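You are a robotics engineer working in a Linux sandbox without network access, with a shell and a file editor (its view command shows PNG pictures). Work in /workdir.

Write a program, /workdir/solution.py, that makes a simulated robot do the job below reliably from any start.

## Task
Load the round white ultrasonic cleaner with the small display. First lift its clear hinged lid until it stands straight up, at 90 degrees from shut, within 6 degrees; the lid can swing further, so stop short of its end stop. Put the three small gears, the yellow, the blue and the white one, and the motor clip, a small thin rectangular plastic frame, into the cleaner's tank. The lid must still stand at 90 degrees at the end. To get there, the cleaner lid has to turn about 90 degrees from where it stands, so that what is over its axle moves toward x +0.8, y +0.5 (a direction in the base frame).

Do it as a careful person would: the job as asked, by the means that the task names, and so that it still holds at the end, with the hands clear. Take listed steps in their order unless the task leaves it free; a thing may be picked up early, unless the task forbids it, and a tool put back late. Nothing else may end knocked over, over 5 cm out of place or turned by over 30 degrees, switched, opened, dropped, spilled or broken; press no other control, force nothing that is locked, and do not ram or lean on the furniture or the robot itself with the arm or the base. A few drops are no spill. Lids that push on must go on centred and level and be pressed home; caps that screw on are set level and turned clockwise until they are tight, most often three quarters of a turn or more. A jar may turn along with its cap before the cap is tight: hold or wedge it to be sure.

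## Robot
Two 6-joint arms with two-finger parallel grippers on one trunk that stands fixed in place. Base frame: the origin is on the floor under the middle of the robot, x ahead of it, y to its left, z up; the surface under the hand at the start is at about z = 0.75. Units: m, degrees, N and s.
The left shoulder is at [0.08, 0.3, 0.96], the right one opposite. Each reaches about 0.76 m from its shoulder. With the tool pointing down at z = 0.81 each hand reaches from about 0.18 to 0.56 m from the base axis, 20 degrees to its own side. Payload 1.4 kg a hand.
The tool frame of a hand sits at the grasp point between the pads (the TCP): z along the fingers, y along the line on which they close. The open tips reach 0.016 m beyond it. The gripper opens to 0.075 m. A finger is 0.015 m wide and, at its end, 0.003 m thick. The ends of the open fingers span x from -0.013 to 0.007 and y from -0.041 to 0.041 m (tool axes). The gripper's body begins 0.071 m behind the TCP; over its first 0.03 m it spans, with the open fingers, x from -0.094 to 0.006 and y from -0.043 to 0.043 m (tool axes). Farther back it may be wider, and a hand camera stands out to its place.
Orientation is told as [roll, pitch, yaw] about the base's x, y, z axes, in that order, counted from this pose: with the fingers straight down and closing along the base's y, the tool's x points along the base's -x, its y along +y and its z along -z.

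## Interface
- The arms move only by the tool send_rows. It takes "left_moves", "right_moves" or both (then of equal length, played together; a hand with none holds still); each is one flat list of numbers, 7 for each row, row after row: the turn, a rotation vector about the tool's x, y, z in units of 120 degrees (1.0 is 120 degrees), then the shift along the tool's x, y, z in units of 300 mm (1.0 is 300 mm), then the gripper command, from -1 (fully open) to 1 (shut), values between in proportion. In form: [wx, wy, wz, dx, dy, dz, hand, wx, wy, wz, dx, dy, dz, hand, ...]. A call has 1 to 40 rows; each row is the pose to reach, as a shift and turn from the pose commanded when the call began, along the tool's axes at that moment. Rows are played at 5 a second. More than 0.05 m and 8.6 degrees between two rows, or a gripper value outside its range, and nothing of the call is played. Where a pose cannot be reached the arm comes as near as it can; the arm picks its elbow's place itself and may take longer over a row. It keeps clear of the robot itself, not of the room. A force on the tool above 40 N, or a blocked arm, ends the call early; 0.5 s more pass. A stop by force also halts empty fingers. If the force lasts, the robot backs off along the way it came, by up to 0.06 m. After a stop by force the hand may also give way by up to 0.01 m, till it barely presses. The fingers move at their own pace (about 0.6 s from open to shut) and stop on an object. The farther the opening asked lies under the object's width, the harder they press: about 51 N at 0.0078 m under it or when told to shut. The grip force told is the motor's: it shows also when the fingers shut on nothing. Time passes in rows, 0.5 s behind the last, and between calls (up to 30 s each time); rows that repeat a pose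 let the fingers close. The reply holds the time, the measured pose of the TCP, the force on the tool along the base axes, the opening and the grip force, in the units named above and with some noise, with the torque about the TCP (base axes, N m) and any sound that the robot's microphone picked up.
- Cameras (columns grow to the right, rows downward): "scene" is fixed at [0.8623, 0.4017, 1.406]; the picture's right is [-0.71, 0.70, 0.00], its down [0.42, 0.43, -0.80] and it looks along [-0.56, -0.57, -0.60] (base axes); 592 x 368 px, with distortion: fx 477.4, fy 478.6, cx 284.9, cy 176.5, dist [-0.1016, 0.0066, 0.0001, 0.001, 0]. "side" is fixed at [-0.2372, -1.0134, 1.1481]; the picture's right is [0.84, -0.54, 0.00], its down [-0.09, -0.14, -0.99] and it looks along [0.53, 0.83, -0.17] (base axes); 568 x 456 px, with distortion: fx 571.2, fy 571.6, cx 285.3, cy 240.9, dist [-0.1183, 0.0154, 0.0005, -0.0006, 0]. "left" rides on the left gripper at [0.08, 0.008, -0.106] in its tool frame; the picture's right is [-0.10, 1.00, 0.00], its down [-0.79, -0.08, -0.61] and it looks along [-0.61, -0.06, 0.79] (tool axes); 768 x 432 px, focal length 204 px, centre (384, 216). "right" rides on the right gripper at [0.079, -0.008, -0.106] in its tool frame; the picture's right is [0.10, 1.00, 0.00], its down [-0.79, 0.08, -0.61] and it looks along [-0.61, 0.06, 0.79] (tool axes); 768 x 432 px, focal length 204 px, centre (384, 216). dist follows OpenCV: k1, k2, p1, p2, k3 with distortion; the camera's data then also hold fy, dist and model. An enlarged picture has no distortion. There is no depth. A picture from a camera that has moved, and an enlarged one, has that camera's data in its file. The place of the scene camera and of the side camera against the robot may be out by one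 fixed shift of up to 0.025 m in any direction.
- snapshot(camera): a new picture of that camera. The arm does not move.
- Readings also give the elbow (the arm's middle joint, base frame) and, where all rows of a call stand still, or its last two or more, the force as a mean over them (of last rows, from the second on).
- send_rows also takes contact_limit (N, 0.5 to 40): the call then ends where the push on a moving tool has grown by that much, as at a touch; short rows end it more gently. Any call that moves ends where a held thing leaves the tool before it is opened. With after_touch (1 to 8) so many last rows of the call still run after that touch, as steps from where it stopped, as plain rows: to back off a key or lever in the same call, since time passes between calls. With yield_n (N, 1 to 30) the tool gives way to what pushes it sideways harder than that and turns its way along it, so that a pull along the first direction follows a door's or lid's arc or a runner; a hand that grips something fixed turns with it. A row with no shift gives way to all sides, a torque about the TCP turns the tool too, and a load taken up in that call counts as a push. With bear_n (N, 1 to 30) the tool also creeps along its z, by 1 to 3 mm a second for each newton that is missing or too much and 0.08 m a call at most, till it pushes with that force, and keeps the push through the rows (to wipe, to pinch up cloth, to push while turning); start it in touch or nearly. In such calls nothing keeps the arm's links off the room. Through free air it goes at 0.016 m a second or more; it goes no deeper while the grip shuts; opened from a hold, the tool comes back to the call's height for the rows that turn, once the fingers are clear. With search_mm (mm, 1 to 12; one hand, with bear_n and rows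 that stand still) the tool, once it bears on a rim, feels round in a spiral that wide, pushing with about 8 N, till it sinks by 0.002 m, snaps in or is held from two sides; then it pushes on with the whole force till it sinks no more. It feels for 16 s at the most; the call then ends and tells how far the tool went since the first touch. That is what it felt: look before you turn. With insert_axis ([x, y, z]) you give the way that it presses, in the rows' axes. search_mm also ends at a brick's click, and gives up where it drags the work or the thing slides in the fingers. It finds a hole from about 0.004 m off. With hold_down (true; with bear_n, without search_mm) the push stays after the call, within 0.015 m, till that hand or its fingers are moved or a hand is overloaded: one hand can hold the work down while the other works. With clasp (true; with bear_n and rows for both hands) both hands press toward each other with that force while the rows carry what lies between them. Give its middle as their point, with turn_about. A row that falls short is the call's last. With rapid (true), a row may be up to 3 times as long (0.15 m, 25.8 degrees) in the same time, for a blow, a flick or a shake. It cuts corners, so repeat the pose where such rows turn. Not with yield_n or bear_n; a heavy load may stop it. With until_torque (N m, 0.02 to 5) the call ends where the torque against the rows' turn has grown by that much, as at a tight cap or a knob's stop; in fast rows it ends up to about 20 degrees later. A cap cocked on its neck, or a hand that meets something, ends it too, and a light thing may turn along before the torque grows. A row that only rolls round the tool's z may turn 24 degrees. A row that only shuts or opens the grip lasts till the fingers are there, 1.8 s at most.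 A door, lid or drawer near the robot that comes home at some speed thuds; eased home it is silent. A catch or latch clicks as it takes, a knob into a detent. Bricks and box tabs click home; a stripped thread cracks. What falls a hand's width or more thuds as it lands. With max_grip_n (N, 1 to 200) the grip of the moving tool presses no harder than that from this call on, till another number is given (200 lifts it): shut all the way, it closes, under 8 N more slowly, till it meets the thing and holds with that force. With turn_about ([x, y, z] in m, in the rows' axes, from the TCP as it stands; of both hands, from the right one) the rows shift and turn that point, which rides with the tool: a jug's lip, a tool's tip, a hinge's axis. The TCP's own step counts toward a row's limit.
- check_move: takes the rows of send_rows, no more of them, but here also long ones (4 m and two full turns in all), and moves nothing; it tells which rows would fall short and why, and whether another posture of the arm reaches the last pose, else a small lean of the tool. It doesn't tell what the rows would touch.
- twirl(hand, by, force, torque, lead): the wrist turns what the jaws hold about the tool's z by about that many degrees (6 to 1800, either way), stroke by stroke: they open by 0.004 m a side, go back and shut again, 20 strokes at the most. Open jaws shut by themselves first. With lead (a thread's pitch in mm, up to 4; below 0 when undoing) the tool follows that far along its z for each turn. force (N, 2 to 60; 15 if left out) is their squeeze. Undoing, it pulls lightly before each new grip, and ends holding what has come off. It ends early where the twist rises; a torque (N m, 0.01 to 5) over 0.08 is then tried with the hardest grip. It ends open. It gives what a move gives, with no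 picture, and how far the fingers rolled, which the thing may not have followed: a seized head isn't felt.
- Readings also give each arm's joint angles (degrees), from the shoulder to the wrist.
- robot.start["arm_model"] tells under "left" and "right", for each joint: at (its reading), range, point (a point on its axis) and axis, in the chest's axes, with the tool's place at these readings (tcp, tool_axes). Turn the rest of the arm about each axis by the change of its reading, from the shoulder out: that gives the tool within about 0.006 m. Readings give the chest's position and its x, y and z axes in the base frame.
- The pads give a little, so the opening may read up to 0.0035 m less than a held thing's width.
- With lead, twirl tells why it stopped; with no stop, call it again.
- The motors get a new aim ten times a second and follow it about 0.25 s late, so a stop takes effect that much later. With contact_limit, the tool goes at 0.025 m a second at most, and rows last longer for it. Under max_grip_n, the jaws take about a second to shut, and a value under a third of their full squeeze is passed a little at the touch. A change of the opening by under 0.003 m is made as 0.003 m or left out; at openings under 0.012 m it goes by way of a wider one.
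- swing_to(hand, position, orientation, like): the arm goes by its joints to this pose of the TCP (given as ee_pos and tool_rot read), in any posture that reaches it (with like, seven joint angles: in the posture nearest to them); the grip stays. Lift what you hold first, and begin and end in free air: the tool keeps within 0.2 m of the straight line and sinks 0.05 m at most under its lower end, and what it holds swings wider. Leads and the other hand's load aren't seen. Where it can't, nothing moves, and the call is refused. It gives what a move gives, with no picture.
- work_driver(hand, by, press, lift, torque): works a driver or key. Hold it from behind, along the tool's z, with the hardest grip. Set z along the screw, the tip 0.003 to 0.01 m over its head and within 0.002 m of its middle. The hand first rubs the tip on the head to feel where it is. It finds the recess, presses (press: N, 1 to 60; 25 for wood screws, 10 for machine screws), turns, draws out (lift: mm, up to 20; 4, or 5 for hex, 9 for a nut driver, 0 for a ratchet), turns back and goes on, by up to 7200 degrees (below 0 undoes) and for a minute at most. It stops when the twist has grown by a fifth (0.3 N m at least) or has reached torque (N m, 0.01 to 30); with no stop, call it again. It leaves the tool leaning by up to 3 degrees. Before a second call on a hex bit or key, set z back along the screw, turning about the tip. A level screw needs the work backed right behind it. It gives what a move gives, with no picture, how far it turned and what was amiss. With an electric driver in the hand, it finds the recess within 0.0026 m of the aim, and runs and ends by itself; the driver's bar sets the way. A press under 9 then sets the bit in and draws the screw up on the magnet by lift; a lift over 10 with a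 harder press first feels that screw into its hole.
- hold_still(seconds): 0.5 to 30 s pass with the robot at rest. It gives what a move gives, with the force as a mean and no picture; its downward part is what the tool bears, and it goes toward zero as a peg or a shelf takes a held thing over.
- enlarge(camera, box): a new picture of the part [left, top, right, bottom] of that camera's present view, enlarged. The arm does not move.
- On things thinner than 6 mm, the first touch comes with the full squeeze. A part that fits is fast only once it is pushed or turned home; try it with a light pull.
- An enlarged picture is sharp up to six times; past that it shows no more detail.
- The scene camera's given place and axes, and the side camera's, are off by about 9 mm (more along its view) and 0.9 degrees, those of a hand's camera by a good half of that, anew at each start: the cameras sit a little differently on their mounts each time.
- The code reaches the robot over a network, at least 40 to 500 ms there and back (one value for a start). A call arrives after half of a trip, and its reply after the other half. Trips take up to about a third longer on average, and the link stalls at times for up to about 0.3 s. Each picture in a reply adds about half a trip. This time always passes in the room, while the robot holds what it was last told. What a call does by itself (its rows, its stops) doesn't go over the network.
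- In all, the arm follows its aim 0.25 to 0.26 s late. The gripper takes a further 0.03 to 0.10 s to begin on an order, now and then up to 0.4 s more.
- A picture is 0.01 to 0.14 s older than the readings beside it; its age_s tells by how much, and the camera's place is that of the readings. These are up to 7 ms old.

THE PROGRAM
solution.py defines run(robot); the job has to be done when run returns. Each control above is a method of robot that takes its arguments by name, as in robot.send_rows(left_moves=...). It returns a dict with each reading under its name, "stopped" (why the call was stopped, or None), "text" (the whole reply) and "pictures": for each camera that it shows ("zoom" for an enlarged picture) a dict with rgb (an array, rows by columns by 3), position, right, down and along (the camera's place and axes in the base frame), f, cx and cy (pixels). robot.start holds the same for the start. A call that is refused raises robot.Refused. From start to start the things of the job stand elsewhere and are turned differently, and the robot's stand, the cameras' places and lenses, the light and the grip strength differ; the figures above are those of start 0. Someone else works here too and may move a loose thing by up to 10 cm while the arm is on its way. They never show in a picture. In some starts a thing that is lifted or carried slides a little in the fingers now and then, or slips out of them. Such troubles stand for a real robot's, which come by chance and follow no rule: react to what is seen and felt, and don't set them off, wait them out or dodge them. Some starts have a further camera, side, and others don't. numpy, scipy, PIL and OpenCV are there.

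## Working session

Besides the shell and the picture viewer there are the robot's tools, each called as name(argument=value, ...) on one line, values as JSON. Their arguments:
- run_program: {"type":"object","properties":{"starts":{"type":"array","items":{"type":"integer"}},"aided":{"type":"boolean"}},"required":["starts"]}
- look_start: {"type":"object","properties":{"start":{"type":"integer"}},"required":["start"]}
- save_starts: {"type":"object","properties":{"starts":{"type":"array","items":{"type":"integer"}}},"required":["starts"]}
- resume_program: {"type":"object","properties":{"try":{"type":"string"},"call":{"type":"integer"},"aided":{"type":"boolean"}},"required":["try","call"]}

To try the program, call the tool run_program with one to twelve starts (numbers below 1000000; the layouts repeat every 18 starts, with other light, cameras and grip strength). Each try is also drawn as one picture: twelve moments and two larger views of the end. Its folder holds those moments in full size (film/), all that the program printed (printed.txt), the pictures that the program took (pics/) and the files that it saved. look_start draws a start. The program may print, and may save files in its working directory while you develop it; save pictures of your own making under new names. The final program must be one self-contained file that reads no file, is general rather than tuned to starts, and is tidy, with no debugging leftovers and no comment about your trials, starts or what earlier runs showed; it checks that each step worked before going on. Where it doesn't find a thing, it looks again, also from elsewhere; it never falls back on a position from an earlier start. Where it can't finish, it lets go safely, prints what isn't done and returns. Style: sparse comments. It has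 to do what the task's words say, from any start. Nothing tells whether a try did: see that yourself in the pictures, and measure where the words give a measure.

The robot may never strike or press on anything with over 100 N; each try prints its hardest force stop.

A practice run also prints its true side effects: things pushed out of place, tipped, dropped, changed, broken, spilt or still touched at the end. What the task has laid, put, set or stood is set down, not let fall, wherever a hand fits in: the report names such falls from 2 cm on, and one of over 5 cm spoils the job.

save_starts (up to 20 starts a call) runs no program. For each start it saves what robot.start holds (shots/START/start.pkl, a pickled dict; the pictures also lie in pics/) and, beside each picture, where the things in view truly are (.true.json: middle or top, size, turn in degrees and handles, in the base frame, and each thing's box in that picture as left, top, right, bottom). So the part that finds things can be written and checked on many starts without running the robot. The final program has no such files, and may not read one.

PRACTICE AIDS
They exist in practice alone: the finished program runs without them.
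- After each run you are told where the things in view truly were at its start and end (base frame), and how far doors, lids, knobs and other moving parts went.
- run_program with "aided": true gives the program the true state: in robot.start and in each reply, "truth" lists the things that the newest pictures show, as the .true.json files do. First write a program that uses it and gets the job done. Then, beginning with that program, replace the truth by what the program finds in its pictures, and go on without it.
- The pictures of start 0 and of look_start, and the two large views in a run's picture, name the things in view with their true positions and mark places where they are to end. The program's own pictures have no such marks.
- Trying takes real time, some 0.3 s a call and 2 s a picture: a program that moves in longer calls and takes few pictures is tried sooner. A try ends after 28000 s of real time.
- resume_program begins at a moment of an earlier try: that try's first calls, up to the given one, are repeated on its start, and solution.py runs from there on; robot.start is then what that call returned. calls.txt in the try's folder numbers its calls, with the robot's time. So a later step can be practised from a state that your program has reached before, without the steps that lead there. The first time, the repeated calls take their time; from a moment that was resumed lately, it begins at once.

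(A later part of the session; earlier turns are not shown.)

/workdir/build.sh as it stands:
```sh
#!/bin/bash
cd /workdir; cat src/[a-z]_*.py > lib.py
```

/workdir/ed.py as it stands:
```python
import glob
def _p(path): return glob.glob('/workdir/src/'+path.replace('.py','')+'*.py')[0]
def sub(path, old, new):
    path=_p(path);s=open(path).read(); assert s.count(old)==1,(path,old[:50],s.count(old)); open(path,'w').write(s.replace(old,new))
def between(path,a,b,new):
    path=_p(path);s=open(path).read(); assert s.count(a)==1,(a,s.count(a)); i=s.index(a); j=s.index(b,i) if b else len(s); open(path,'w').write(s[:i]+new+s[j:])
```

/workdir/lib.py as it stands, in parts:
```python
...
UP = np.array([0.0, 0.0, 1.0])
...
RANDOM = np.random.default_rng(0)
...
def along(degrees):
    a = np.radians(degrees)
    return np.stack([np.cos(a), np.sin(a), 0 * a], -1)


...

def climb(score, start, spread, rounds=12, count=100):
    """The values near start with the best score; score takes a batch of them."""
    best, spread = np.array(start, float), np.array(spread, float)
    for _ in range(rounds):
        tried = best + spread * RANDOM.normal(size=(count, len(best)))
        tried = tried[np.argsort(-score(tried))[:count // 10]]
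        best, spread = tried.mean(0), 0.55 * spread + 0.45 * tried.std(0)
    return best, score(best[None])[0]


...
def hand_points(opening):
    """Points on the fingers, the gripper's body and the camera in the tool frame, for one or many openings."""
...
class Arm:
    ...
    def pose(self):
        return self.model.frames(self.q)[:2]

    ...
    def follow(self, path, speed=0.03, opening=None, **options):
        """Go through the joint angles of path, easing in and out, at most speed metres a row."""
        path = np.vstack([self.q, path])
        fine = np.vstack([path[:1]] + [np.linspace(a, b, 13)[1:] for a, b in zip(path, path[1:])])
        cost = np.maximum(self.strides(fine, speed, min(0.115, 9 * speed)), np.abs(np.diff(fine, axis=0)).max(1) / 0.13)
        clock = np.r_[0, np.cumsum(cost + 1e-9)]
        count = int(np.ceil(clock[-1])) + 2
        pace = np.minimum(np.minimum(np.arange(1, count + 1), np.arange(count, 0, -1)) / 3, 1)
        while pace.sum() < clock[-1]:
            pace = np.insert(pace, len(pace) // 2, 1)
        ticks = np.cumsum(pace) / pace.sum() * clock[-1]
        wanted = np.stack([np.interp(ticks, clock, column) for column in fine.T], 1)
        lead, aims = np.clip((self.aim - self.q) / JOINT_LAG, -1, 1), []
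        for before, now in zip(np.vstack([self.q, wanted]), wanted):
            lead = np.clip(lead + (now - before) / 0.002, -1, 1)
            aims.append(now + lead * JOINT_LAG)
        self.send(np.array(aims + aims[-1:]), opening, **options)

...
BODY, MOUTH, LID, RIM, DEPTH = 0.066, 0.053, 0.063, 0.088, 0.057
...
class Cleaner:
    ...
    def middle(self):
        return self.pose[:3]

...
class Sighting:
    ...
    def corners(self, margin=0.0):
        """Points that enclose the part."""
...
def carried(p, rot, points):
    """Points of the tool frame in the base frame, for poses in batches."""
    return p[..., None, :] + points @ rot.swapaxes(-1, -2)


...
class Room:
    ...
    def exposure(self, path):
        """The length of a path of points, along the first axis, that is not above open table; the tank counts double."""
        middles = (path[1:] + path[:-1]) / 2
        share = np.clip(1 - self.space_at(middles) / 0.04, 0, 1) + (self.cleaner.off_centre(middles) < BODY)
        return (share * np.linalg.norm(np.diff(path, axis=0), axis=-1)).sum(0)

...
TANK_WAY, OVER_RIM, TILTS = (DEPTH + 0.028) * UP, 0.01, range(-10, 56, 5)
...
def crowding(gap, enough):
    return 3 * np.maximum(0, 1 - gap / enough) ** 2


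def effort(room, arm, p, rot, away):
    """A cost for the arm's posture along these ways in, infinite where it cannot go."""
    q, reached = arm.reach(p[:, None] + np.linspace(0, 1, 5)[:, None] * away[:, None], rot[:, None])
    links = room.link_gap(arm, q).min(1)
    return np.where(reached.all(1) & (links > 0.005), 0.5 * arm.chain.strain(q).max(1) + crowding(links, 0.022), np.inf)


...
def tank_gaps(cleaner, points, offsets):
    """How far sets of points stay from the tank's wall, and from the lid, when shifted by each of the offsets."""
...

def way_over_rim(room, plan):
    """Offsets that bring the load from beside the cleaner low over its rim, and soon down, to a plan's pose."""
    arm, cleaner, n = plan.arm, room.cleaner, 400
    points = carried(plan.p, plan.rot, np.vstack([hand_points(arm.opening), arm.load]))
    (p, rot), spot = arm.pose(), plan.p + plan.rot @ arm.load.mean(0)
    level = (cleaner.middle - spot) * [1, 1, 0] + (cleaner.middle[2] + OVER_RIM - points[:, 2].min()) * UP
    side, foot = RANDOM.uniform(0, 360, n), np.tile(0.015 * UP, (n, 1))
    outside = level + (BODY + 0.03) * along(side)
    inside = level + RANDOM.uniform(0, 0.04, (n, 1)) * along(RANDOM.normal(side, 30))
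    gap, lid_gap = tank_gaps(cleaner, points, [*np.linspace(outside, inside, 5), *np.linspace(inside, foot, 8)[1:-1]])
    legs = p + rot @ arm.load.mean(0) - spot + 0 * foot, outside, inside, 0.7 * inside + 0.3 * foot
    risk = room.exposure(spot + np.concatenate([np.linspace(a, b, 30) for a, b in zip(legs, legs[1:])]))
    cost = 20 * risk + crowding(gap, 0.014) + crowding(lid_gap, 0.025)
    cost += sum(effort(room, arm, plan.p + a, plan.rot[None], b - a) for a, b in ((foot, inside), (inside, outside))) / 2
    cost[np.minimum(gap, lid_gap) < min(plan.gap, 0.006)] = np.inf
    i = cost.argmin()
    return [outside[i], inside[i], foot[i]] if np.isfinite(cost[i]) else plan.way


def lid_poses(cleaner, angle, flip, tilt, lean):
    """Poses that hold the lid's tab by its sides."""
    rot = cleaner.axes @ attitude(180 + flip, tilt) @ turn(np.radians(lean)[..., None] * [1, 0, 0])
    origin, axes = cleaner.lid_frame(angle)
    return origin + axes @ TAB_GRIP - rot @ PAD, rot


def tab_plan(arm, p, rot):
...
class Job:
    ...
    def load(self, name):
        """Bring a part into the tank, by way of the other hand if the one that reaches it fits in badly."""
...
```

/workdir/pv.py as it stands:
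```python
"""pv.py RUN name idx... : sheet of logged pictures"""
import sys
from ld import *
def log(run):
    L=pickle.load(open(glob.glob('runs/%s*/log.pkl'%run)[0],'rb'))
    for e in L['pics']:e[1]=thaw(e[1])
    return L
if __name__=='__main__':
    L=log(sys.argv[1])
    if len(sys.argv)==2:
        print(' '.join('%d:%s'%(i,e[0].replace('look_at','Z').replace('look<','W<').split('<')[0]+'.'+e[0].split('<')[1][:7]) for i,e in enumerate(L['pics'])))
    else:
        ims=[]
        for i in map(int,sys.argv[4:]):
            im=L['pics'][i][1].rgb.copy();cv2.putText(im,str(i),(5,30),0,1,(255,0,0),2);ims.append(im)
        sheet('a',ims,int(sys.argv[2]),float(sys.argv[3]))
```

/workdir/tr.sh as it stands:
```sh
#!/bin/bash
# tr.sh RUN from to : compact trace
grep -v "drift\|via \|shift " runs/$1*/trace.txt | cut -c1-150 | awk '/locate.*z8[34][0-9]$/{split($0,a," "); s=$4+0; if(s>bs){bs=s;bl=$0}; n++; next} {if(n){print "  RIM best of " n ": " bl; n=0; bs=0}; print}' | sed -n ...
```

```bash
cd /workdir && for f in ex6.py ex7.py ex8.py; do echo "== $f"; cat $f | cut -c1-170 | head -50; done; ls runs | tr '\n' ' '
```

```text
== ex6.py
def _r(self):
    sc=self.scout;R,Lf=self.arms
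    sc.find_cleaner();sc.survey(Lf);sc.park(Lf)
    LOG['wrist']=[]
    for p,yaw,tilt,roll,lean in (((0.40,-0.12,0.90),None,0,0,0),((0.36,-0.06,0.90),None,0,90,0),((0.42,-0.10,0.90),None,15,-90,15)):
        p=np.array(p);rot=attitude(heading(p-R.chain.points[0]),tilt)@turn(np.radians(roll)*UP)@turn(np.radians(lean)*np.array([1,0,0]))
        q,ok=R.reach(p,rot);sc.travel(R,q)
        tp,trot,joints,axes=R.model.frames(R.q)
        target=joints[5]
        for cam in ('scene','side'):
            if cam in self.robot.start['pictures']:
                d=self.robot.start['pictures'][cam];pl,ax=camera_pose(d);loc=(target-pl)@ax
                c=np.array([d['cx'],d['cy']])+d['f']*loc[:2]/loc[2];h=d['f']*0.22/loc[2]
                try:
                    z=self.robot.enlarge(camera=cam,box=[float(v) for v in (c[0]-h*1.3,c[1]-h,c[0]+h*1.3,c[1]+h)])['pictures']['zoom']
                    LOG['wrist'].append((cam,dict(rgb=z['rgb'],f=z['f'],cx=z['cx'],cy=z['cy']),camera_pose(z),(tp,trot,joints,axes)))
                except Exception as e: print(e)
        hand=np.vstack([link_points(joints),carried(tp,trot,hand_points(OPEN))])
        for want in ((0,1,0.0),(0.7,0.7,0),(-0.6,0.8,0),(0.2,0.8,0.6),(0.2,0.9,-0.3)):
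            want=unit(np.array(want,float));n=3000
            rot=attitude(RANDOM.uniform(-130,20,n),RANDOM.uniform(0,100,n))@turn(RANDOM.normal(0,.3,(n,1))*[1,0,0])@turn(RANDOM.uniform(-1.9,1.9,(n,1))*UP)
            rays=unit(np.c_[RANDOM.uniform(-0.6,-0.1,n),RANDOM.uniform(-.4,.4,n),np.ones(n)])
            pp=target-(rot@(Lf.model.camera_place+rays*RANDOM.uniform(.27,.36,(n,1)))[...,None])[...,0]
            toward=-(rot@rays[...,None])[...,0]
            qq,good=Lf.reach(pp,rot)
            own=carried(pp,rot,hand_points(OPEN))
            sco=toward@want-0.05*np.abs(qq-Lf.q).max(1)-9*~good-9*(cKDTree(hand).query(own)[0].min(1)<0.1)-9*(own[...,2].min(1)<0.90)
            k=sco.argmax()
            if sco[k]<0: continue
            Lf.follow([qq[k]],0.04)
            pic=Lf.look(WIDE);Lf.view=pic.view;pic=Lf.look_at(target,0.15)
            LOG['wrist'].append(('left',dict(rgb=pic.rgb,f=pic.k[0,0],cx=pic.k[0,2]+.5,cy=pic.k[1,2]+.5),(pic.view.place,pic.view.axes),(tp,trot,joints,axes)))
        Lf.follow([Lf.chain.home],0.04)
    return {}
Job.run=_r
== ex7.py
# practice only: every part is let go above the tank once
_sd=Job.set_down;DONE=set()
def _set_down(self,name,plan,shift):
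    if plan.p[2]>TABLE+0.025 and name not in DONE:
        DONE.add(name);arm=plan.arm;c=self.room.cleaner
        arm.send(np.tile(arm.aim,(5,1)),arm.opening+0.012)if 0 else None
        load,arm.load=arm.load,NOTHING
        arm.set_jaws(arm.opening+0.014,4);arm.load=load;self.blocked.pop()
        raise Trouble('practice drop')
    return _sd(self,name,plan,shift)
Job.set_down=_set_down
== ex8.py

# practice only: some parts are let go above the tank once, to try the recovery
_sd=Job.set_down;DONE=set()
def _set_down(self,name,plan):
    if self.room.cleaner.off_centre(plan.p)<BODY and name in('blue gear',CLIP) and name not in DONE:
        DONE.add(name);arm=plan.arm
        load,arm.load=arm.load,NOTHING
        arm.set_jaws(arm.opening+0.014,4);arm.load=load;self.blocked.pop()
        raise Trouble('practice drop')
    return _sd(self,name,plan)
Job.set_down=_set_down
002_start0 003_start0 003_start18 003_start3 004_start0 004_start18 005_start9 006_start0 006_start1 006_start12 006_start14 006_start16 006_start2 006_start5 006_start7 007_start12 008_start1 009_start1 010_start12 010_start2 010_start5 011_start5 012_start12 013_start20 013_start21 013_start23 013_start25 013_start29 013_start32 014_start36 014_start40 014_start42 014_start44 014_start46 014_start49 014_start51 014_start53 015_start0 016_start21 017_start54 017_start56 017_start57 017_start61 017_start68 017_start71 018_start14 019_start76 019_start78 019_start82 019_start83 019_start86 019_start87 020_start104 020_start105 020_start91 020_start97 021_start109 021_start113 021_start115 021_start118 021_start119 021_start120 021_start122 021_start123 022_start126 022_start128 022_start129 022_start130 022_start131 022_start132 022_start134 022_start135 022_start138 022_start139 022_start142 022_start143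 
```

```bash
cd /workdir && for r in 015_start0 016_start21 018_start14; do echo "== $r"; cat runs/$r/printed.txt | cut -c1-400; grep -a -c "" runs/$r/trace.txt; grep -a "TROUBLE\|tank#\|jaws 0.0\|plan_grasp" runs/$r/trace.txt | cut -c1-140 | head -40; done; grep -n "def take_out\|def unload\|def retrieve\|fish" -r src_0* | head
```

```text
== 015_start0
-24.832672865534192 is not a number from 0 to 368
-29.832953419854164 is not a number from 0 to 368
-23.898602605091043 is not a number from 0 to 368
clock 242 cpu 70 pics 52 mb 364 []
7
== 016_start21
['arm_model', 'chest axes', 'chest position', 'clock', 'left_ee_pos', 'left_elbow', 'left_ft_force', 'left_grip_force', 'left_grip_width', 'left_joint angles', 'left_tool_rot', 'left_wrist_torque', 'pictures', 'right_ee_pos', 'right_elbow', 'right_ft_force', 'right_grip_force', 'right_grip_width', 'right_joint angles', 'right_tool_rot', 'right_wrist_torque', 'stopped', 'text']
== 018_start14
src_019/i_job.py:348:    def take_out(self, part):grep: runs/016_start21/trace.txt: No such file or directory
grep: runs/016_start21/trace.txt: No such file or directory
cat: runs/018_start14/printed.txt: No such file or directory
grep: runs/018_start14/trace.txt: No such file or directory
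grep: runs/018_start14/trace.txt: No such file or directory
```

```bash
cd /workdir && sed -n '335,420p' src_019/i_job.py; for r in 019_start76 019_start83 019_start78; do echo "== $r"; cat runs/$r/printed.txt | cut -c1-300;  grep -a "TROUBLE\|tank#\|jaws 0.0\|plan_\(grasp\|plac\)" runs/$r/trace.txt | cut -c1-130 | head -36; done
```

```text
        if bare or np.linalg.norm(shift) > 0.006:
            raise Trouble("the " + part.name + " has been moved")
        plan.p += shift - arm.drift(plan.p)
        self.scout.unsettle(part)
        self.missed.append(plan)
        self.pinch(plan)
        if not part.fills(arm.opening, plan.rot[:, 1]):
            self.withdraw(arm)
            self.scout.look(arm)
            raise Trouble("the fingers missed the " + part.name)
        self.missed = []
        return self.lift(part, plan, shift)

    def take_out(self, part):
        """Pinch a part that has slipped into the tank and lift it out. Gives the plan that was followed."""
        plans = [plan_taking_out(self.room, arm, part, self.beside(part.name), self.blocked) for arm in self.arms]
        plan = min(filter(None, plans), key=lambda plan: plan.cost + (plan.arm.view is None), default=None)
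        if plan is None:
            raise Hopeless("it has slipped into the tank, out of the fingers' reach")
        self.approach(plan, plan.opening)
        shift = self.scout.cleaner_shift(plan.arm)
        plan.p += shift
        self.blocked.append(plan)
        self.lower(plan)
        self.pinch(plan)
        if plan.arm.opening < EMPTY:
            raise Trouble("it has slipped into the tank, and the fingers get no hold on it there")
        self.blocked.pop()
        return self.lift(part, plan, shift)

    def lower(self, plan):
        """Go most of the way down a plan's line."""
        goal = plan.p + 0.3 * plan.away
        plan.arm.go(goal, plan.rot, 0.015)
        if np.linalg.norm(plan.arm.pose()[0] - goal) > 0.012:
            raise Trouble("something is in the hand's way")

    def pinch(self, plan):
        plan.arm.close_in(plan.p, plan.rot, 0.2 * plan.away, [0.0025, 0.003, 0.0015], press=0.005)
        plan.arm.set_jaws(0, 7, max_grip_n=12)

    def lift(self, part, plan, shift):
        plan.arm.load, self.picked = (part.corners() + shift - plan.p) @ plan.rot, (part.name, plan)
        self.withdraw(plan.arm)
        return plan

    def set_down(self, name, plan):
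        """Lower the load along the plan's line and let it go."""
        arm = plan.arm
        self.lower(plan)
        arm.close_in(plan.p, plan.rot, 0.2 * plan.away, [0.005, 0.005, 0.005])
        self.let_go[name], arm.load = plan.p + plan.rot @ arm.load.mean(0), NOTHING
        self.dropped.discard(name)
        self.withdraw(arm)

    def lay_aside(self, name, plan):
        """Set the load down as it was picked up, there or elsewhere."""
        plan.opening, plan.p = plan.arm.opening + RELEASE, plan.p + 0.001 * UP
        self.approach(plan)
        self.set_down(name, plan)
        if self.room.cleaner.off_centre(plan.p) > BODY:
            self.scout.expect(name, self.let_go.pop(name))

    def load(self, name, fallen_in):
        """Bring a part into the tank, by way of the other hand if the one that reaches it fits in badly."""
        for may_hand_over in (not fallen_in, False):
            grasp = self.take_out(self.in_tank[name]) if fallen_in else self.pick(self.scout.find(name))
            arm = grasp.arm
            plan = plan_placing(self.room, arm, grasp.rot, self.beside(name), self.blocked)
            if may_hand_over and (plan is None or plan.gap < 0.003):
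                if handover := plan_handover(self.room, arm, name, grasp.tilt, self.scout.pictures):
                    self.loader = self.other(arm)
                    self.lay_aside(name, handover)
                    continue
            if plan is None:
                raise Trouble("the tank is out of reach")
            self.approach(plan)
            plan.p += self.scout.cleaner_shift(arm)
            self.blocked.append(plan)
            return self.set_down(name, plan)

    def beside(self, name):
        return [part for other, part in self.in_tank.items() if other != name]

    def is_in_tank(self, name):
        """Whether a part that has left the fingers near the tank is seen in it."""
== 019_start76
clock 1109 cpu 412 pics 95 mb 628 ['KIN right 89.3', 'LID 89.0 true 90.2', ' row 12 (right hand): held thing left to', 'practice drop _set_down<load<fetch', ' row 11 (right hand): held thing left to', 'practice drop _set_down<load<fetch', 'it has slipped into tank, and fingers ge', 'LID 88.5 true 89
   jaws 0.0 -> 25.8 4.7 N
  plan_grasp right cost 0.1 gap 49 open 34 y22 t10 l0
   jaws 0.0 -> 16.7 12.8 N
  plan_placing right cost 2.0 gap 8 open 22 y-23 t21 l21
TROUBLE  row 12 (right hand): held thing left tool; commanded pose is now meas play<play<send
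   jaws 0.0 -> 0.0 7.9 N
  tank#20 let go [ 11.7  18.8 110.3] new [-38.2   4.3]
   jaws 0.0 -> 16.3 13.2 N
  plan_placing right cost 2.2 gap 6 open 21 y-18 t25 l16
  tank#24 let go [ 8.2 10.1 12. ] new [-14.5  -1. ]
  plan_grasp right cost 0.4 gap 9 open 32 y84 t5 l0
   jaws 0.0 -> 14.3 13.2 N
  plan_placing right cost 2.7 gap 5 open 19 y52 t48 l-7
TROUBLE practice drop _set_down<load<fetch
   jaws 0.0 -> 0.0 10.8 N
  tank#31 let go [19.9  4.8 99. ] new [-31.6  -0. ]
   jaws 0.0 -> 14.6 8.7 N
  plan_placing right cost 2.3 gap 5 open 20 y-8 t49 l9
TROUBLE  row 11 (right hand): held thing left tool; commanded pose is now meas play<play<send
   jaws 0.0 -> 0.0 29.1 N
  tank#34 let go [ 48.6 -57.1 113.2] new [4.7 7.5]
   jaws 0.0 -> 14.5 13.3 N
  plan_placing left cost 0.4 gap 12 open 20 y-39 t27 l-0
  tank#45 let go [ 8.3 -7.6  8.7] new [ 1.  12.5]
  plan_grasp right cost 0.6 gap 10 open 33 y12 t30 l0
   jaws 0.0 -> 15.0 11.1 N
  plan_placing right cost 2.1 gap 6 open 20 y123 t36 l-19
  tank#52 let go [ 3.7 31.6 14.1] new [-28.4 -13.7]
  plan_grasp right cost 0.2 gap 8 open 48 y20 t10 l0
   jaws 0.0 -> 31.8 9.6 N
  plan_placing right cost 3.9 gap 4 open 37 y130 t23 l-20
TROUBLE practice drop _set_down<load<fetch
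   jaws 0.0 -> 0.0 36.1 N
  tank#59 let go [  8.7  10.1 115.5] new [-30.2 -14.7]
   jaws 0.0 -> 0.0 20.3 N
TROUBLE it has slipped into tank, and fingers get no hold on it there take_out<load<fetch
== 019_start83
, line 1732, in load
    grasp = self.take_out(self.in_tank[name]) if fallen_in else self.pick(self.scout.find(name))
                                                                          ~~~~~~~~~~~~~~~^^^^^^
  File "solution.py", line 1539, in find
    arm = self.view(spot, 0.04, 0.18, steep, self.looks_in_vain(name, spot))
  File "solution.py", line 1421, in view
    self.travel(arm, q)
    ~~~~~~~~~~~^^^^^^^^
  File "solution.py", line 1366, in travel
    arm.follow(self.room.route(arm, goal), 0.03 if len(arm.load) else 0.04, opening)
    ~~~~~~~~~~^^^^^^^^^^^^^^^^^^^^^^^^^^^^^^^^^^^^^^^^^^^^^^^^^^^^^^^^^^^^^^^^^^^^^^
  File "solution.py", line 596, in follow
    self.send(np.array(aims + aims[-1:]), opening, **options)
    ~~~~~~~~~^^^^^^^^^^^^^^^^^^^^^^^^^^^^^^^^^^^^^^^^^^^^^^^^
  File "solution.py", line 542, in send
    self.play(batch, **options)
    ~~~~~~~~~^^^^^^^^^^^^^^^^^^
  File "solution.py", line 1875, in play
    try: _play(arm,aims,**k)
         ~~~~~^^^^^^^^^^^^^^
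  File "solution.py", line 557, in play
    self.read(self.robot.send_rows(**{self.side + "_moves": rows.ravel().tolist()}, **options))
    ~~~~~~~~~^^^^^^^^^^^^^^^^^^^^^^^^^^^^^^^^^^^^^^^^^^^^^^^^^^^^^^^^^^^^^^^^^^^^^^^^^^^^^^^^^^
  File "solution.py", line 1845, in new
    r=old(*a,**k);after(r,*a,**k);return r
                  ~~~~~^^^^^^^^^^
  File "solution.py", line 1863, in on_read
    if reply['clock']>1300: raise TimeUp()
                            ^^^^^^^^^^^^^^
<run_path>.TimeUp

clock 1301 cpu 603 pics 160 mb 867 ['KIN right 91.2', 'LID 91.5 true 92.6', ' row 10 (right hand): held thing left to', 'yellow gear is not to be seen find<load<', 'yellow gear is not to be seen find<load<', 'practice drop _set_down<load<fetch', 'practice drop _set_down<load<fetch', 'it has slipped 
   jaws 0.0 -> 25.9 4.3 N
  plan_grasp right cost 0.3 gap 10 open 34 y23 t20 l0
   jaws 0.0 -> 16.6 14.9 N
  plan_placing right cost 1.8 gap 7 open 22 y-12 t33 l19
TROUBLE  row 10 (right hand): held thing left tool; commanded pose is now meas play<play<send
   jaws 0.0 -> 0.0 13.9 N
  tank#22 let go [ 24.8   2.6 110.7] new None
TROUBLE yellow gear is not to be seen find<load<fetch
  tank#67 let go [ 24.8   2.6 110.7] new None
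TROUBLE yellow gear is not to be seen find<load<fetch
  plan_grasp right cost 0.1 gap 37 open 32 y18 t10 l0
   jaws 0.0 -> 14.4 13.2 N
  plan_placing right cost 2.0 gap 7 open 19 y-11 t35 l17
TROUBLE practice drop _set_down<load<fetch
   jaws 0.0 -> 0.0 25.7 N
  tank#109 let go [ 25.3  10.2 112.4] new [-3.1  6.9]
   jaws 0.0 -> 6.2 13.2 N
  plan_placing left cost 0.2 gap 14 open 11 y-31 t23 l3
  tank#113 let go [6.7 2.  8.2] new [-7.7  2.7]
  plan_grasp right cost 4.4 gap -1 open 33 y112 t5 l0
  plan_grasp right cost 0.8 gap 7 open 33 y106 t-0 l0
   jaws 0.0 -> 15.4 14.4 N
  plan_placing right cost 3.0 gap 6 open 20 y56 t39 l0
  tank#122 let go [ 9.5 14.2 10.6] new [-21.4   0.2]
  plan_grasp right cost 0.2 gap 61 open 49 y62 t10 l0
   jaws 0.0 -> 31.7 14.2 N
  plan_placing right cost 4.7 gap 4 open 37 y56 t36 l4
TROUBLE practice drop _set_down<load<fetch
   jaws 0.0 -> 0.0 7.5 N
  tank#129 let go [  3.2   6.6 107.5] new [7.4 5. ]
   jaws 0.0 -> 0.0 5.2 N
TROUBLE it has slipped into tank, and fingers get no hold on it there take_out<load<fetch
  tank#133 let go [  3.2   6.6 107.5] new [-9.3  0.4]
   jaws 0.0 -> 0.0 41.4 N
TROUBLE it has slipped into tank, and fingers get no hold on it there take_out<load<fetch
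  tank#137 let go [  3.2   6.6 107.5] new [-11.2   1.5]
== 019_start78
clock 846 cpu 336 pics 92 mb 623 ['KIN right 91.9', 'LID 91.0 true 91.6', 'practice drop _set_down<load<fetch', 'it has slipped into tank, and fingers ge', 'LID 90.5 true 91.7', 'motor clip has been moved pick<load<fetc', 'practice drop _set_down<load<fetch', 'arm did not follow send<follow<go', 'LI
   jaws 0.0 -> 25.9 4.3 N
  plan_grasp right cost 0.2 gap 9 open 34 y2 t15 l0
   jaws 0.0 -> 16.5 13.9 N
  plan_placing right cost 0.6 gap 11 open 22 y78 t15 l-11
  tank#21 let go [12.1 -8.2  9.8] new [-13.3   7.7]
  plan_grasp right cost 0.1 gap 8 open 32 y11 t10 l0
   jaws 0.0 -> 14.3 14.0 N
  plan_placing right cost 1.2 gap 9 open 19 y69 t30 l-7
TROUBLE practice drop _set_down<load<fetch
   jaws 0.0 -> 0.0 42.4 N
  tank#28 let go [  5.6   7.3 107. ] new [ -9. -28.]
   jaws 0.0 -> 0.0 10.1 N
TROUBLE it has slipped into tank, and fingers get no hold on it there take_out<load<fetch
  tank#32 let go [  5.6   7.3 107. ] new [-9.1 -8.4]
   jaws 0.0 -> 4.9 14.0 N
  plan_placing right cost 0.8 gap 9 open 10 y100 t21 l-14
  tank#36 let go [12.6 10.2  8.7] new [-12.7 -13.6]
  plan_grasp right cost 0.1 gap 31 open 33 y14 t10 l0
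   jaws 0.0 -> 15.4 14.2 N
  plan_placing right cost 1.8 gap 11 open 20 y80 t18 l-18
  tank#43 let go [24.9 -6.3 13.3] new [-26.6   1.4]
  plan_grasp right cost 0.4 gap 35 open 49 y106 t10 l0
TROUBLE motor clip has been moved pick<load<fetch
  plan_grasp right cost 0.6 gap 12 open 50 y3 t25 l0
   jaws 0.0 -> 31.3 13.1 N
  plan_placing right cost 2.1 gap 8 open 36 y82 t17 l-11
TROUBLE practice drop _set_down<load<fetch
   jaws 0.0 -> 0.0 42.7 N
  tank#76 let go [  8.9  -2.8 108.5] new [15.2  3.3]
TROUBLE arm did not follow send<follow<go
   jaws 0.0 -> 25.9 6.2 N
  tank#82 let go [  8.9  -2.8 108.5] new [14.7  3.3]
   jaws 0.0 -> 5.1 12.5 N
TROUBLE  row 4 (right hand): held thing left tool; commanded pose is now measu play<play<send
   jaws 0.0 -> 0.0 42.3 N
  tank#86 let go [-4.4 -0.4 65.2] new [14.3  2.7]
```

```bash
cd /workdir && ./tr.sh 022_start139 12 100 | grep -v "withdraw\|jaws [1-9]"; cat t42.py; cat src/e_cleaner.py | sed -n 1,75p
```

```text
  locate#16 yellow gear 1.13 [ 537.2 -104.2] off [-0.2 -0.8] links 7 el 68 z750
  plan_grasp right gap 8 open 34 y34 t25 l0
   go pick<load<fetch miss [1.4 1.  1.7] F [0.5, -1.5, 1.2] w33.9 t111
  locate#18 yellow gear 1.04 [ 537.2 -104.2] off [0. 0.] links 7 el 43 z750
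   go close_in<pick<load miss [ 0.9  1.1 -6.3] F [-7.0, -4.5, 4.5] w33.9 t117
   jaws 0.0 -> 0.0 29.3 N
TROUBLE fingers missed yellow gear pick<load<fetch
  locate#22 yellow gear 0.99 [ 504.5 -196.8] off [ 1.8 -0.8] links 7 el 70 z750
  plan_grasp right gap 18 open 34 y-11 t10 l0
   go pick<load<fetch miss [-0.9  0.5 -0.9] F [-0.4, -0.5, 0.6] w34.1 t152
  locate#24 yellow gear 1.10 [ 504.5 -197. ] off [ 0.  -0.3] links 7 el 53 z750
   go close_in<pick<load miss [ 0.3  0.1 -5.6] F [-0.3, 0.6, 5.2] w34.1 t157
   jaws 0.0 -> 16.5 13.3 N
  plan_placing right gap 7 open 22 y134 t16 l-20
  way [ 30.3 -92.8  62.9   2.1 -42.2  62.9   0.    0.   15. ]
  STOP stopped in row 26 (right hand): the held thing left the tool; the commanded pose is now th [0.8, 0.0, 0.3]
TROUBLE  row 26 (right hand): held thing left tool; commanded pose is now meas play<play<send
   jaws 0.0 -> 0.9 0.1 N
  locate#26 yellow gear 0.00 [416.8  95.3] off [-36.   23.5] links 6 el 72 z781
  locate#28 yellow gear 0.05 [410.8  76. ] off [-42.    4.3] links 7 el 67 z781
  tank#28 let go [ 44.4 -90.3  83.7] new None
  locate#32 yellow gear 0.25 [503.5  -3.2] off [-0.8  5. ] links 7 el 73 z750
  plan_grasp right gap 5 open 26 y-86 t-10 l0
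   go pick<load<fetch miss [ 0.4  0.3 -0.5] F [1.8, 1.0, 2.3] w25.9 t220
  locate#34 yellow gear 0.26 [502.   -7.7] off [-1.5 -4.5] links 7 el 70 z750
  locate#34 yellow gear 0.26 [502.   -7.7] off [-1.5  1.5] links 7 el 69 z750
TROUBLE yellow gear has been moved pick<load<fetch
  locate#36 yellow gear 0.00 [428.3  36.5] off [-24.5 -35.2] links 7 el 76 z781
  locate#38 yellow gear 0.01 [422.3 101.8] off [-30.5  30. ] links 7 el 70 z781
  tank#38 let go [ 44.4 -90.3  83.7] new None
  locate#42 yellow gear 0.15 [503.    0.5] off [1.2 6.8] links 7 el 62 z750
  locate#42 yellow gear 0.15 [503.    0.5] off [2.2 4.8] links 7 el 62 z750
  plan_grasp right gap 6 open 34 y-86 t-5 l0
   go pick<load<fetch miss [-0.7  0.8 -1.9] F [0.6, -0.2, 1.7] w33.9 t277
  locate#44 yellow gear 0.02 [510.7 -15.3] off [ 10. -11.] links 7 el 66 z750
   go close_in<pick<load miss [-0.1  0.1 -6.7] F [1.3, 0.8, 4.8] w34.1 t283
   jaws 0.0 -> 16.5 13.4 N
  plan_placing right gap 7 open 22 y130 t19 l-19
  way [ 35.9 -94.2  61.8  12.  -38.5  61.8   0.    0.   15. ]
   entry miss [-1.  -0.3 -3.6] [-4.1, -3.5, 1.3]
   go close_in<set_down<load miss [ 0.8 -0.  -1.2] F [-0.8, -0.7, 0.9] w16.5 t320
  locate#47 yellow gear 0.14 [457.3  92. ] off [ 4.5 20.3] links 7 el 76 z781
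  tank#47 let go [12.2 11.5 15. ] new [-19.3  -8.5]
  locate#49 blue gear 0.50 [ 352.  -121.4] off [0.  0.5] links 7 el 71 z750
  plan_grasp right gap 38 open 32 y31 t10 l0
   go pick<load<fetch miss [0.9 0.7 0.3] F [1.7, 1.0, 2.0] w31.5 t359
  locate#51 blue gear 0.90 [ 351.5 -121.6] off [-0.5 -0.3] links 7 el 53 z750
   go close_in<pick<load miss [ 1.4  0.3 -4.6] F [-1.3, -0.8, 6.7] w31.5 t366
   jaws 0.0 -> 14.4 12.7 N
  plan_placing right gap 7 open 19 y125 t17 l-19
  way [ 43.3 -77.8  63.2  14.4 -25.3  63.2   0.    0.   15. ]
   entry miss [ 0.6  1.  -0.7] [0.9, -0.4, 2.4]
   go close_in<set_down<load miss [ 0.8  0.4 -0.1] F [-1.0, -1.3, 1.5] w14.4 t403
  locate#54 blue gear 0.78 [470.8  80. ] off [18.   8.3] links 7 el 71 z781
  tank#54 let go [18.8  4.5 12.3] new [-17.3   9.7]
  locate#56 white gear 1.09 [ 586.7 -208.9] off [ 0.2 -0.3] links 7 el 72 z750
  plan_grasp right gap 23 open 33 y10 t15 l-0
   go pick<load<fetch miss [ 1.3 -0.6  0.7] F [-4.1, -0.3, 1.1] w33.4 t446
  locate#58 white gear 1.05 [ 586.9 -208.6] off [0.2 0.3] links 7 el 48 z750
   go close_in<pick<load miss [ 3.5  0.2 -6.6] F [6.1, 2.3, 2.7] w33.4 t453
   go close_in<pick<load miss [1.2 0.4 3.8] F [-4.5, -0.7, -1.8] w33.4 t455
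   go close_in<pick<load miss [ 1.9  0.5 -6.2] F [-8.7, -0.6, 3.0] w33.4 t457
   jaws 0.0 -> 4.7 13.4 N
TROUBLE fingers missed white gear pick<load<fetch
  locate#61 white gear 1.14 [ 593.9 -207.9] off [0.5 0.5] links 7 el 56 z750
  plan_grasp right gap 37 open 33 y-32 t20 l0
   go pick<load<fetch miss [ 0.5 -0.4 -0.7] F [-2.5, 0.4, 1.9] w32.8 t498
  locate#63 white gear 1.07 [ 593.9 -207.9] off [0. 0.] links 7 el 46 z750
   go close_in<pick<load miss [ 2.6 -0.3 -6.1] F [-5.5, -0.8, 4.1] w32.8 t504
   go close_in<pick<load miss [-0.4  0.6  0.2] F [9.1, 1.7, -1.0] w32.8 t506
   go close_in<pick<load miss [ 3.5 -0.7 -6.2] F [-5.5, -0.8, 4.1] w32.8 t508
   jaws 0.0 -> 15.5 14.2 N
  plan_placing right gap 7 open 21 y-17 t35 l19
  way [ 42.8 -87.4  63.2   9.5 -37.9  63.2   0.    0.   15. ]
   entry miss [ 0.2  0.8 -0.2] [-2.9, -3.5, 1.2]
   go close_in<set_down<load miss [ 0.2  0.4 -1. ] F [0.3, -0.1, 2.1] w15.7 t538
"""t42.py: offline plans with logged maps; draws the carries"""
import sys,types,time,re
from pv import *
np.set_printoptions(precision=0,suppress=True,linewidth=220)
RUNS={}
for d in sorted(glob.glob('runs/01[3-9]*')+glob.glob('runs/02*')):
    if glob.glob(d+'/log.pkl') and len(set(re.findall(r'locate#\d+ (\w+)',open(d+'/trace.txt').read())))==4: RUNS[int(d.split('start')[1])%18]=d
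ims=[]
for n in map(int,sys.argv[2:]):
    if n not in RUNS: print(n,'no log');continue
    d=RUNS[n];L=pickle.load(open(d+'/log.pkl','rb'));T=open(d+'/trace.txt').read()
    s=pickle.load(open(f'shots/{n}/start.pkl','rb'));rb=types.SimpleNamespace(start=s)
    arms=[Arm(rb,'right'),Arm(rb,'left')]
    for a,e in zip(arms,L['errors']):a.model.errors=e
    room=Room(arms);c=Cleaner((0,0),90.);c.pose=L['cleaner'][0];room.cleaner=c;taken=[];out=[]
    im=None
    for name in PARTS:
        m=[m for m in re.finditer(r'locate#(\d+) '+name+r' ([\d.]+) \[\s*(-?[\d.]+)\s+(-?[\d.]+)\s*\].*\n\s+plan_grasp',T)]
        if not m: continue
        m=m[0];k=int(m[1]);P=[thaw(e[1]) for e in L['pics'][:k] if not e[0].startswith('look_at')];Z=thaw(L['pics'][k][1])
        room.map_table(P)
        if im is None: im=cv2.resize(np.dstack([np.uint8(40+160*np.clip(room.space/.04,0,1))]*3),None,fx=3,fy=3);im[cv2.resize(np.uint8(c.off_centre(room.grid)<BODY),None,fx=3,fy=3)>0]=(0,90,255)
        part=locate(Z,name,np.array([float(m[3]),float(m[4]),750])/1000,.004);cl=Clutter(part,P,[P[-1],Z],c)
        for a in arms:
            g=plan_grasp(room,a,part,cl)
            if g is None or g.gap<-.004: out.append(name[0]+' none');continue
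            a.opening,a.load=2*part.half_width(g.rot[:,1]),(part.corners()-g.p)@g.rot;a.q=a.reach(g.p+g.away,g.rot)[0]
            pl=plan_placing(room,a,g.rot,taken,[])
            if pl is None: out.append('%s t%.0f g%.0f noplace'%(name[0],g.tilt,g.gap*1e3));continue
            t=time.time();w=way_over_rim(room,pl)
            goal=a.reach(pl.p+w[0],pl.rot)[0];r=room.route(a,goal);t2=time.time()
            q=np.vstack([np.linspace(x,y,40) for x,y in zip([a.q]+r,r)]);p,R=a.model.frames(q)[:2];tr=p+R@a.load.mean(0)
            spot=pl.p+pl.rot@a.load.mean(0);ww=np.vstack([np.linspace(x,y,30) for x,y in zip(w,w[1:])]);path=spot+ww
            high=(c.off_centre(path)<MOUTH)&(path[:,2]-.787>.05);ex=(np.linalg.norm(np.diff(path,axis=0),axis=1)*high[1:]).sum()
            out.append('%s t%.0f g%.0f/%.0f w%d high%.0f ex%.0f/%.0f(%d) %.0fs'%(name[0],g.tilt,g.gap*1e3,pl.gap*1e3,len(w),ex*1e3,1e3*room.exposure(tr),1e3*np.linalg.norm(np.diff(tr,axis=0),axis=1).sum(),len(r),t2-t))
            px=np.int32((np.vstack([tr,path])-room.grid[0,0])[:,1::-1]/TABLE_STEP*3+1);cv2.polylines(im,[px],False,dict(y=(255,220,0),b=(0,255,255),w=(255,255,255),m=(255,0,0))[name[0]],1)
            taken.append(Sighting(part.name,spot,0));a.load=NOTHING;break
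    print(n,' | '.join(out),flush=True)
    im=np.ascontiguousarray(im[::-1,::-1][110:450,80:440]);cv2.putText(im,str(n),(5,20),0,.7,(255,255,0),2);ims.append(im)
sheet(sys.argv[1],ims,3,1)


# The cleaner, measured from the middle of its rim with x toward the lid's tab.
BODY, MOUTH, LID, RIM, DEPTH = 0.066, 0.053, 0.063, 0.088, 0.057
LID_ANGLES = np.arange(0, 108, 0.5)
BAND = (-0.0154, -0.0084)
PIVOT = np.array([-0.069, 0, 0.003])
TAB = np.array([[0.0597, -0.0127, 0.001], [0.0762, 0.0127, 0.005]])
HINGE = np.array([[-0.073, -0.013, 0.001], [-0.055, 0.013, 0.006]])
DISPLAY = np.array([[0.0747, -0.0363, -0.052], [0.095, 0.0055, -0.052]])
PANEL = np.array([[0.05, -0.047, -RIM], [0.103, 0.044, -0.049]])


def outline(corners, eye, count=8):
    """Points round a flat box as it is seen from eye, and the outward directions across the view."""
    middle, half = corners.mean(0), (corners[1] - corners[0]) / 2
    out = np.repeat([[1, 0, 0], [-1, 0, 0], [0, 1, 0], [0, -1, 0]], count, 0)
    edge = np.cross(UP, out)
    points = middle + half * (out + edge * np.tile(np.linspace(-0.8, 0.8, count), 4)[:, None])
    across = unit(np.cross(edge, points - eye))
    across *= np.where((across * out).sum(1, keepdims=True) < 0, -1, 1)
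    return points + half * UP * np.sign(across), across


def contrast(picture, points, across, width, full=0.5):
    """How much lighter the picture is on the side that across points to, from -1 to 1."""
    light, dark = (picture.sample(picture.shade, points + side * width * across) for side in (1, -1))
    return np.tanh((light - dark) / full)


def band_spots(pictures):
    """The likeliest places of the cleaner, by its dark band, best first."""
    step = 0.003
    grid = plane_grid((0.5, 0), 0.45, step, TABLE + RIM + np.mean(BAND))
    i, j = np.indices(grid.shape[:2], dtype=np.float32)
    votes = 0
    for p in pictures:
        below, band, above = (p.sample(p.shade, grid + z * UP) for z in (-0.008, 0, 0.008))
        ridge = np.nan_to_num(np.clip(np.minimum(below, above) - band, -0.1, 0.4))
        facing = np.arctan2(p.view.place[1] - grid[..., 1], p.view.place[0] - grid[..., 0])
        angles = (np.float32(facing + a) for a in np.radians(np.arange(-60, 61, 5)))
        seen = sum(cv2.remap(ridge, j + BODY / step * np.sin(a), i + BODY / step * np.cos(a), cv2.INTER_LINEAR)
                   for a in angles)
        votes = votes + np.maximum(seen / 25, 0) ** 2
    peaks = (votes == ndimage.maximum_filter(votes, 21)) & (votes > max(0.015, 0.4 * votes.max()))
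    return grid[peaks][np.argsort(-votes[peaks])][:3]


class Cleaner:
    """The cleaner's pose and its lid's angle, fitted to edges in pictures."""

    def __init__(self, spot, angle):
        self.pose = np.array([spot[0], spot[1], TABLE + RIM, 0, 0, 0])
        self.angle = angle

    @staticmethod
    def axes_of(pose):
        return turn(pose[..., 3:] * [1, 1, 0]) @ turn(pose[..., 3:] * UP)

    @property
    def middle(self):
        return self.pose[:3]

    @property
    def axes(self):
        return self.axes_of(self.pose)

    def lid_frame(self, angle):
        """Origin and axes that carry the shut lid's measures to this angle."""
        swing = turn(np.radians(angle)[..., None] * [0, -1, 0])
        return self.middle + (PIVOT - swing @ PIVOT) @ self.axes.T, self.axes @ swing

    @property
    def floor(self):
        return self.middle - DEPTH * self.axes[:, 2]
```

```bash
cd /workdir && (python3 t42.py a 0 2 6 8 9 13 16 17 1 > /tmp/before.txt 2>&1 &) ; sleep 8; python3 - <<'E'
from ed import *
between('h_plans','def way_over_rim','def lid_poses','''def way_over_rim(room, plan):
    """Offsets that bring the load from beside the cleaner low over its rim, and at once down, to a plan's pose."""
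    arm, cleaner = plan.arm, room.cleaner
    points = carried(plan.p, plan.rot, np.vstack([hand_points(arm.opening), arm.load]))
    (p, rot), spot = arm.pose(), plan.p + plan.rot @ arm.load.mean(0)
    level = (cleaner.middle - spot) * [1, 1, 0] + (cleaner.middle[2] + OVER_RIM - points[:, 2].min()) * UP

    def ways(tried):
        side, veer, radius, share = tried.T[..., None]
        outside, inside = level + (BODY + 0.03) * along(side[:, 0]), level + radius * along((side + veer)[:, 0])
        below = inside * (1 - share * [1, 1, 0]) - 2 * OVER_RIM * UP
        return np.array([outside, inside, below, 0.015 * UP + 0 * below])

    def cost_of(tried):
        way = ways(tried)
        gap, lid_gap = tank_gaps(cleaner, points, subdivided(way, 4)[:-1])
        start = p + rot @ arm.load.mean(0) - spot + 0 * way[:1]
        cost = 20 * room.exposure(spot + subdivided([*start, *way[:-1]], 30))
        cost += crowding(gap, 0.014) + crowding(lid_gap, 0.025)
        cost += sum(effort(room, arm, plan.p + a, plan.rot[None], b - a) for a, b in (way[:2], way[1::2])) / 2
        return np.where(np.minimum(gap, lid_gap) > min(plan.gap, 0.006), cost, np.inf)
    best, cost = search(cost_of, [0, -60, 0, 0], [360, 60, 0.045, 0.5], 400, 120)
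    return list(ways(best[None])[:, 0]) if np.isfinite(cost) else plan.way


''')
sub('a_geom','''def climb(''','''def subdivided(corners, steps):
    """A line through corners with so many steps from each to the next."""
    return np.concatenate([corners[:1]] + [np.linspace(a, b, steps + 1)[1:] for a, b in zip(corners, corners[1:])])


def search(cost_of, low, high, first, then):
    """The cheapest values between bounds, and their cost, by random trials round the best so far."""
    tried = RANDOM.uniform(low, high, (first, len(low)))
    for spread in (0.1, 0.06, 0.035):
        best = tried[np.argsort(cost_of(tried))[:then // 12]]
        near = np.repeat(best, 12, 0)
        near += spread * np.subtract(high, low) * RANDOM.normal(size=near.shape)
        tried = np.vstack([best, np.clip(near, low, high)])
    cost = cost_of(tried)
    return tried[cost.argmin()], cost.min()


def climb(''')
sub('d_arm','''        path = np.vstack([self.q, path])
        fine = np.vstack([path[:1]] + [np.linspace(a, b, 13)[1:] for a, b in zip(path, path[1:])])
''','''        fine = subdivided(np.vstack([self.q, path]), 12)
''')
E
sleep 240; ./build.sh; cat /tmp/before.txt
```

```text
0 y t10 g21/7 w3 high46 ex0/173(2) 1s | b t10 g42/7 w3 high51 ex0/173(2) 1s | w t20 g32/8 w3 high43 ex0/182(2) 1s | m t10 g24/4 w3 high59 ex0/266(2) 2s
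2 y t30 g8/10 w3 high39 ex0/134(2) 1s | b t5 g4/8 w3 high37 ex4/288(2) 1s | w t10 g34/8 w3 high41 ex0/142(2) 1s | m t10 g24/7 w3 high53 ex0/213(2) 2s
6 y t15 g10/11 w3 high36 ex0/308(2) 2s | b t10 g9/10 w3 high40 ex4/285(2) 2s | w t10 g34/7 w3 high38 ex0/232(2) 1s | m t10 g29/6 w3 high51 ex0/115(1) 1s
8 y t10 g28/9 w3 high40 ex7/174(2) 1s | b t10 g12/8 w3 high45 ex11/225(2) 1s | w t15 g15/8 w3 high50 ex2/269(2) 1s | m t10 g33/7 w3 high55 ex7/231(2) 1s
9 y t15 g9/8 w3 high44 ex0/80(1) 0s | b t10 g12/7 w3 high44 ex0/227(2) 1s | w t10 g23/7 w3 high45 ex0/146(2) 1s | m t10 g8/6 w3 high55 ex0/217(2) 2s
13 y t25 g8/6 w3 high42 ex1/131(2) 1s | b t10 g38/7 w3 high39 ex0/239(2) 1s | w t15 g23/9 w3 high45 ex5/228(2) 1s | m t10 g8/6 w3 high55 ex0/341(2) 1s
16 y t10 g18/8 w3 high39 ex0/178(2) 1s | b t10 g8/6 w3 high54 ex0/61(1) 1s | w t40 g19/6 w3 high44 ex2/248(2) 1s | m t10 g14/6 w3 high54 ex0/269(2) 1s
```

```bash
cd /workdir && timeout 570 python3 t42.py b 0 2 6 8 9 13 16 17 1; cat /tmp/before.txt
```

```text
0 y t10 g21/7 w4 high40 ex0/171(2) 3s | b t10 g42/8 w4 high42 ex0/182(2) 3s | w t20 g32/5 w4 high41 ex0/188(2) 3s | m t10 g24/4 w4 high59 ex0/272(1) 1s
2 y t30 g8/11 w4 high34 ex0/123(2) 2s | b t5 g4/9 w4 high34 ex4/249(2) 2s | w t10 g34/8 w4 high36 ex0/153(2) 2s | m t10 g24/8 w4 high55 ex0/222(2) 2s
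6 y t15 g10/11 w4 high35 ex0/234(2) 3s | b t10 g9/9 w4 high34 ex4/258(2) 2s | w t10 g34/7 w4 high34 ex0/189(2) 2s | m t10 g29/7 w4 high53 ex0/135(1) 1s
8 y t10 g28/8 w4 high38 ex2/160(2) 1s | b t10 g12/7 w4 high39 ex3/190(2) 2s | w t15 g15/8 w4 high41 ex6/257(2) 1s | m t10 g33/7 w4 high56 ex4/225(2) 2s
9 y t15 g9/8 w4 high37 ex0/81(1) 1s | b t10 g12/7 w4 high35 ex0/222(2) 1s | w t10 g23/6 w4 high35 ex0/148(2) 2s | m t10 g8/5 w4 high53 ex4/171(2) 1s
13 y t25 g8/7 w4 high33 ex0/132(2) 2s | b t10 g38/6 w4 high38 ex0/290(2) 2s | w t15 g23/6 w4 high39 ex0/223(2) 2s | m t10 g8/6 w4 high56 ex11/314(2) 2s
16 y t10 g18/8 w4 high37 ex0/194(2) 1s | b t10 g8/7 w4 high37 ex0/80(1) 1s | w t40 g19/6 w4 high38 ex13/398(2) 1s | m t10 g14/7 w4 high58 ex0/290(2) 1s
17 y t30 g20/7 w4 high36 ex0/200(2) 2s | b t35 g9/7 w4 high32 ex0/51(1) 1s | w t10 g21/8 w4 high38 ex0/80(1) 1s | m t10 g20/6 w4 high56 ex0/186(2) 2s
1 y t45 g5/6 w4 high40 ex0/192(2) 2s | b t10 g52/7 w4 high40 ex0/204(2) 2s | w t10 g9/6 w4 high34 ex0/225(2) 2s | m t45 g9/3 w4 high58 ex6/299(2) 2s
0 y t10 g21/7 w3 high46 ex0/173(2) 1s | b t10 g42/7 w3 high51 ex0/173(2) 1s | w t20 g32/8 w3 high43 ex0/182(2) 1s | m t10 g24/4 w3 high59 ex0/266(2) 2s
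2 y t30 g8/10 w3 high39 ex0/134(2) 1s | b t5 g4/8 w3 high37 ex4/288(2) 1s | w t10 g34/8 w3 high41 ex0/142(2) 1s | m t10 g24/7 w3 high53 ex0/213(2) 2s
6 y t15 g10/11 w3 high36 ex0/308(2) 2s | b t10 g9/10 w3 high40 ex4/285(2) 2s | w t10 g34/7 w3 high38 ex0/232(2) 1s | m t10 g29/6 w3 high51 ex0/115(1) 1s
8 y t10 g28/9 w3 high40 ex7/174(2) 1s | b t10 g12/8 w3 high45 ex11/225(2) 1s | w t15 g15/8 w3 high50 ex2/269(2) 1s | m t10 g33/7 w3 high55 ex7/231(2) 1s
9 y t15 g9/8 w3 high44 ex0/80(1) 0s | b t10 g12/7 w3 high44 ex0/227(2) 1s | w t10 g23/7 w3 high45 ex0/146(2) 1s | m t10 g8/6 w3 high55 ex0/217(2) 2s
13 y t25 g8/6 w3 high42 ex1/131(2) 1s | b t10 g38/7 w3 high39 ex0/239(2) 1s | w t15 g23/9 w3 high45 ex5/228(2) 1s | m t10 g8/6 w3 high55 ex0/341(2) 1s
16 y t10 g18/8 w3 high39 ex0/178(2) 1s | b t10 g8/6 w3 high54 ex0/61(1) 1s | w t40 g19/6 w3 high44 ex2/248(2) 1s | m t10 g14/6 w3 high54 ex0/269(2) 1s
17 y t30 g20/7 w3 high40 ex0/211(2) 1s | b t35 g9/6 w3 high45 ex0/118(2) 1s | w t10 g21/6 w3 high42 ex0/115(2) 1s | m t10 g20/7 w3 high57 ex0/172(2) 1s
1 y t45 g5/7 w3 high46 ex0/228(2) 1s | b t10 g52/7 w3 high41 ex0/193(2) 1s | w t10 g9/6 w3 high40 ex0/307(2) 1s | m t45 g9/1 w3 high51 ex5/296(1) 1s
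```

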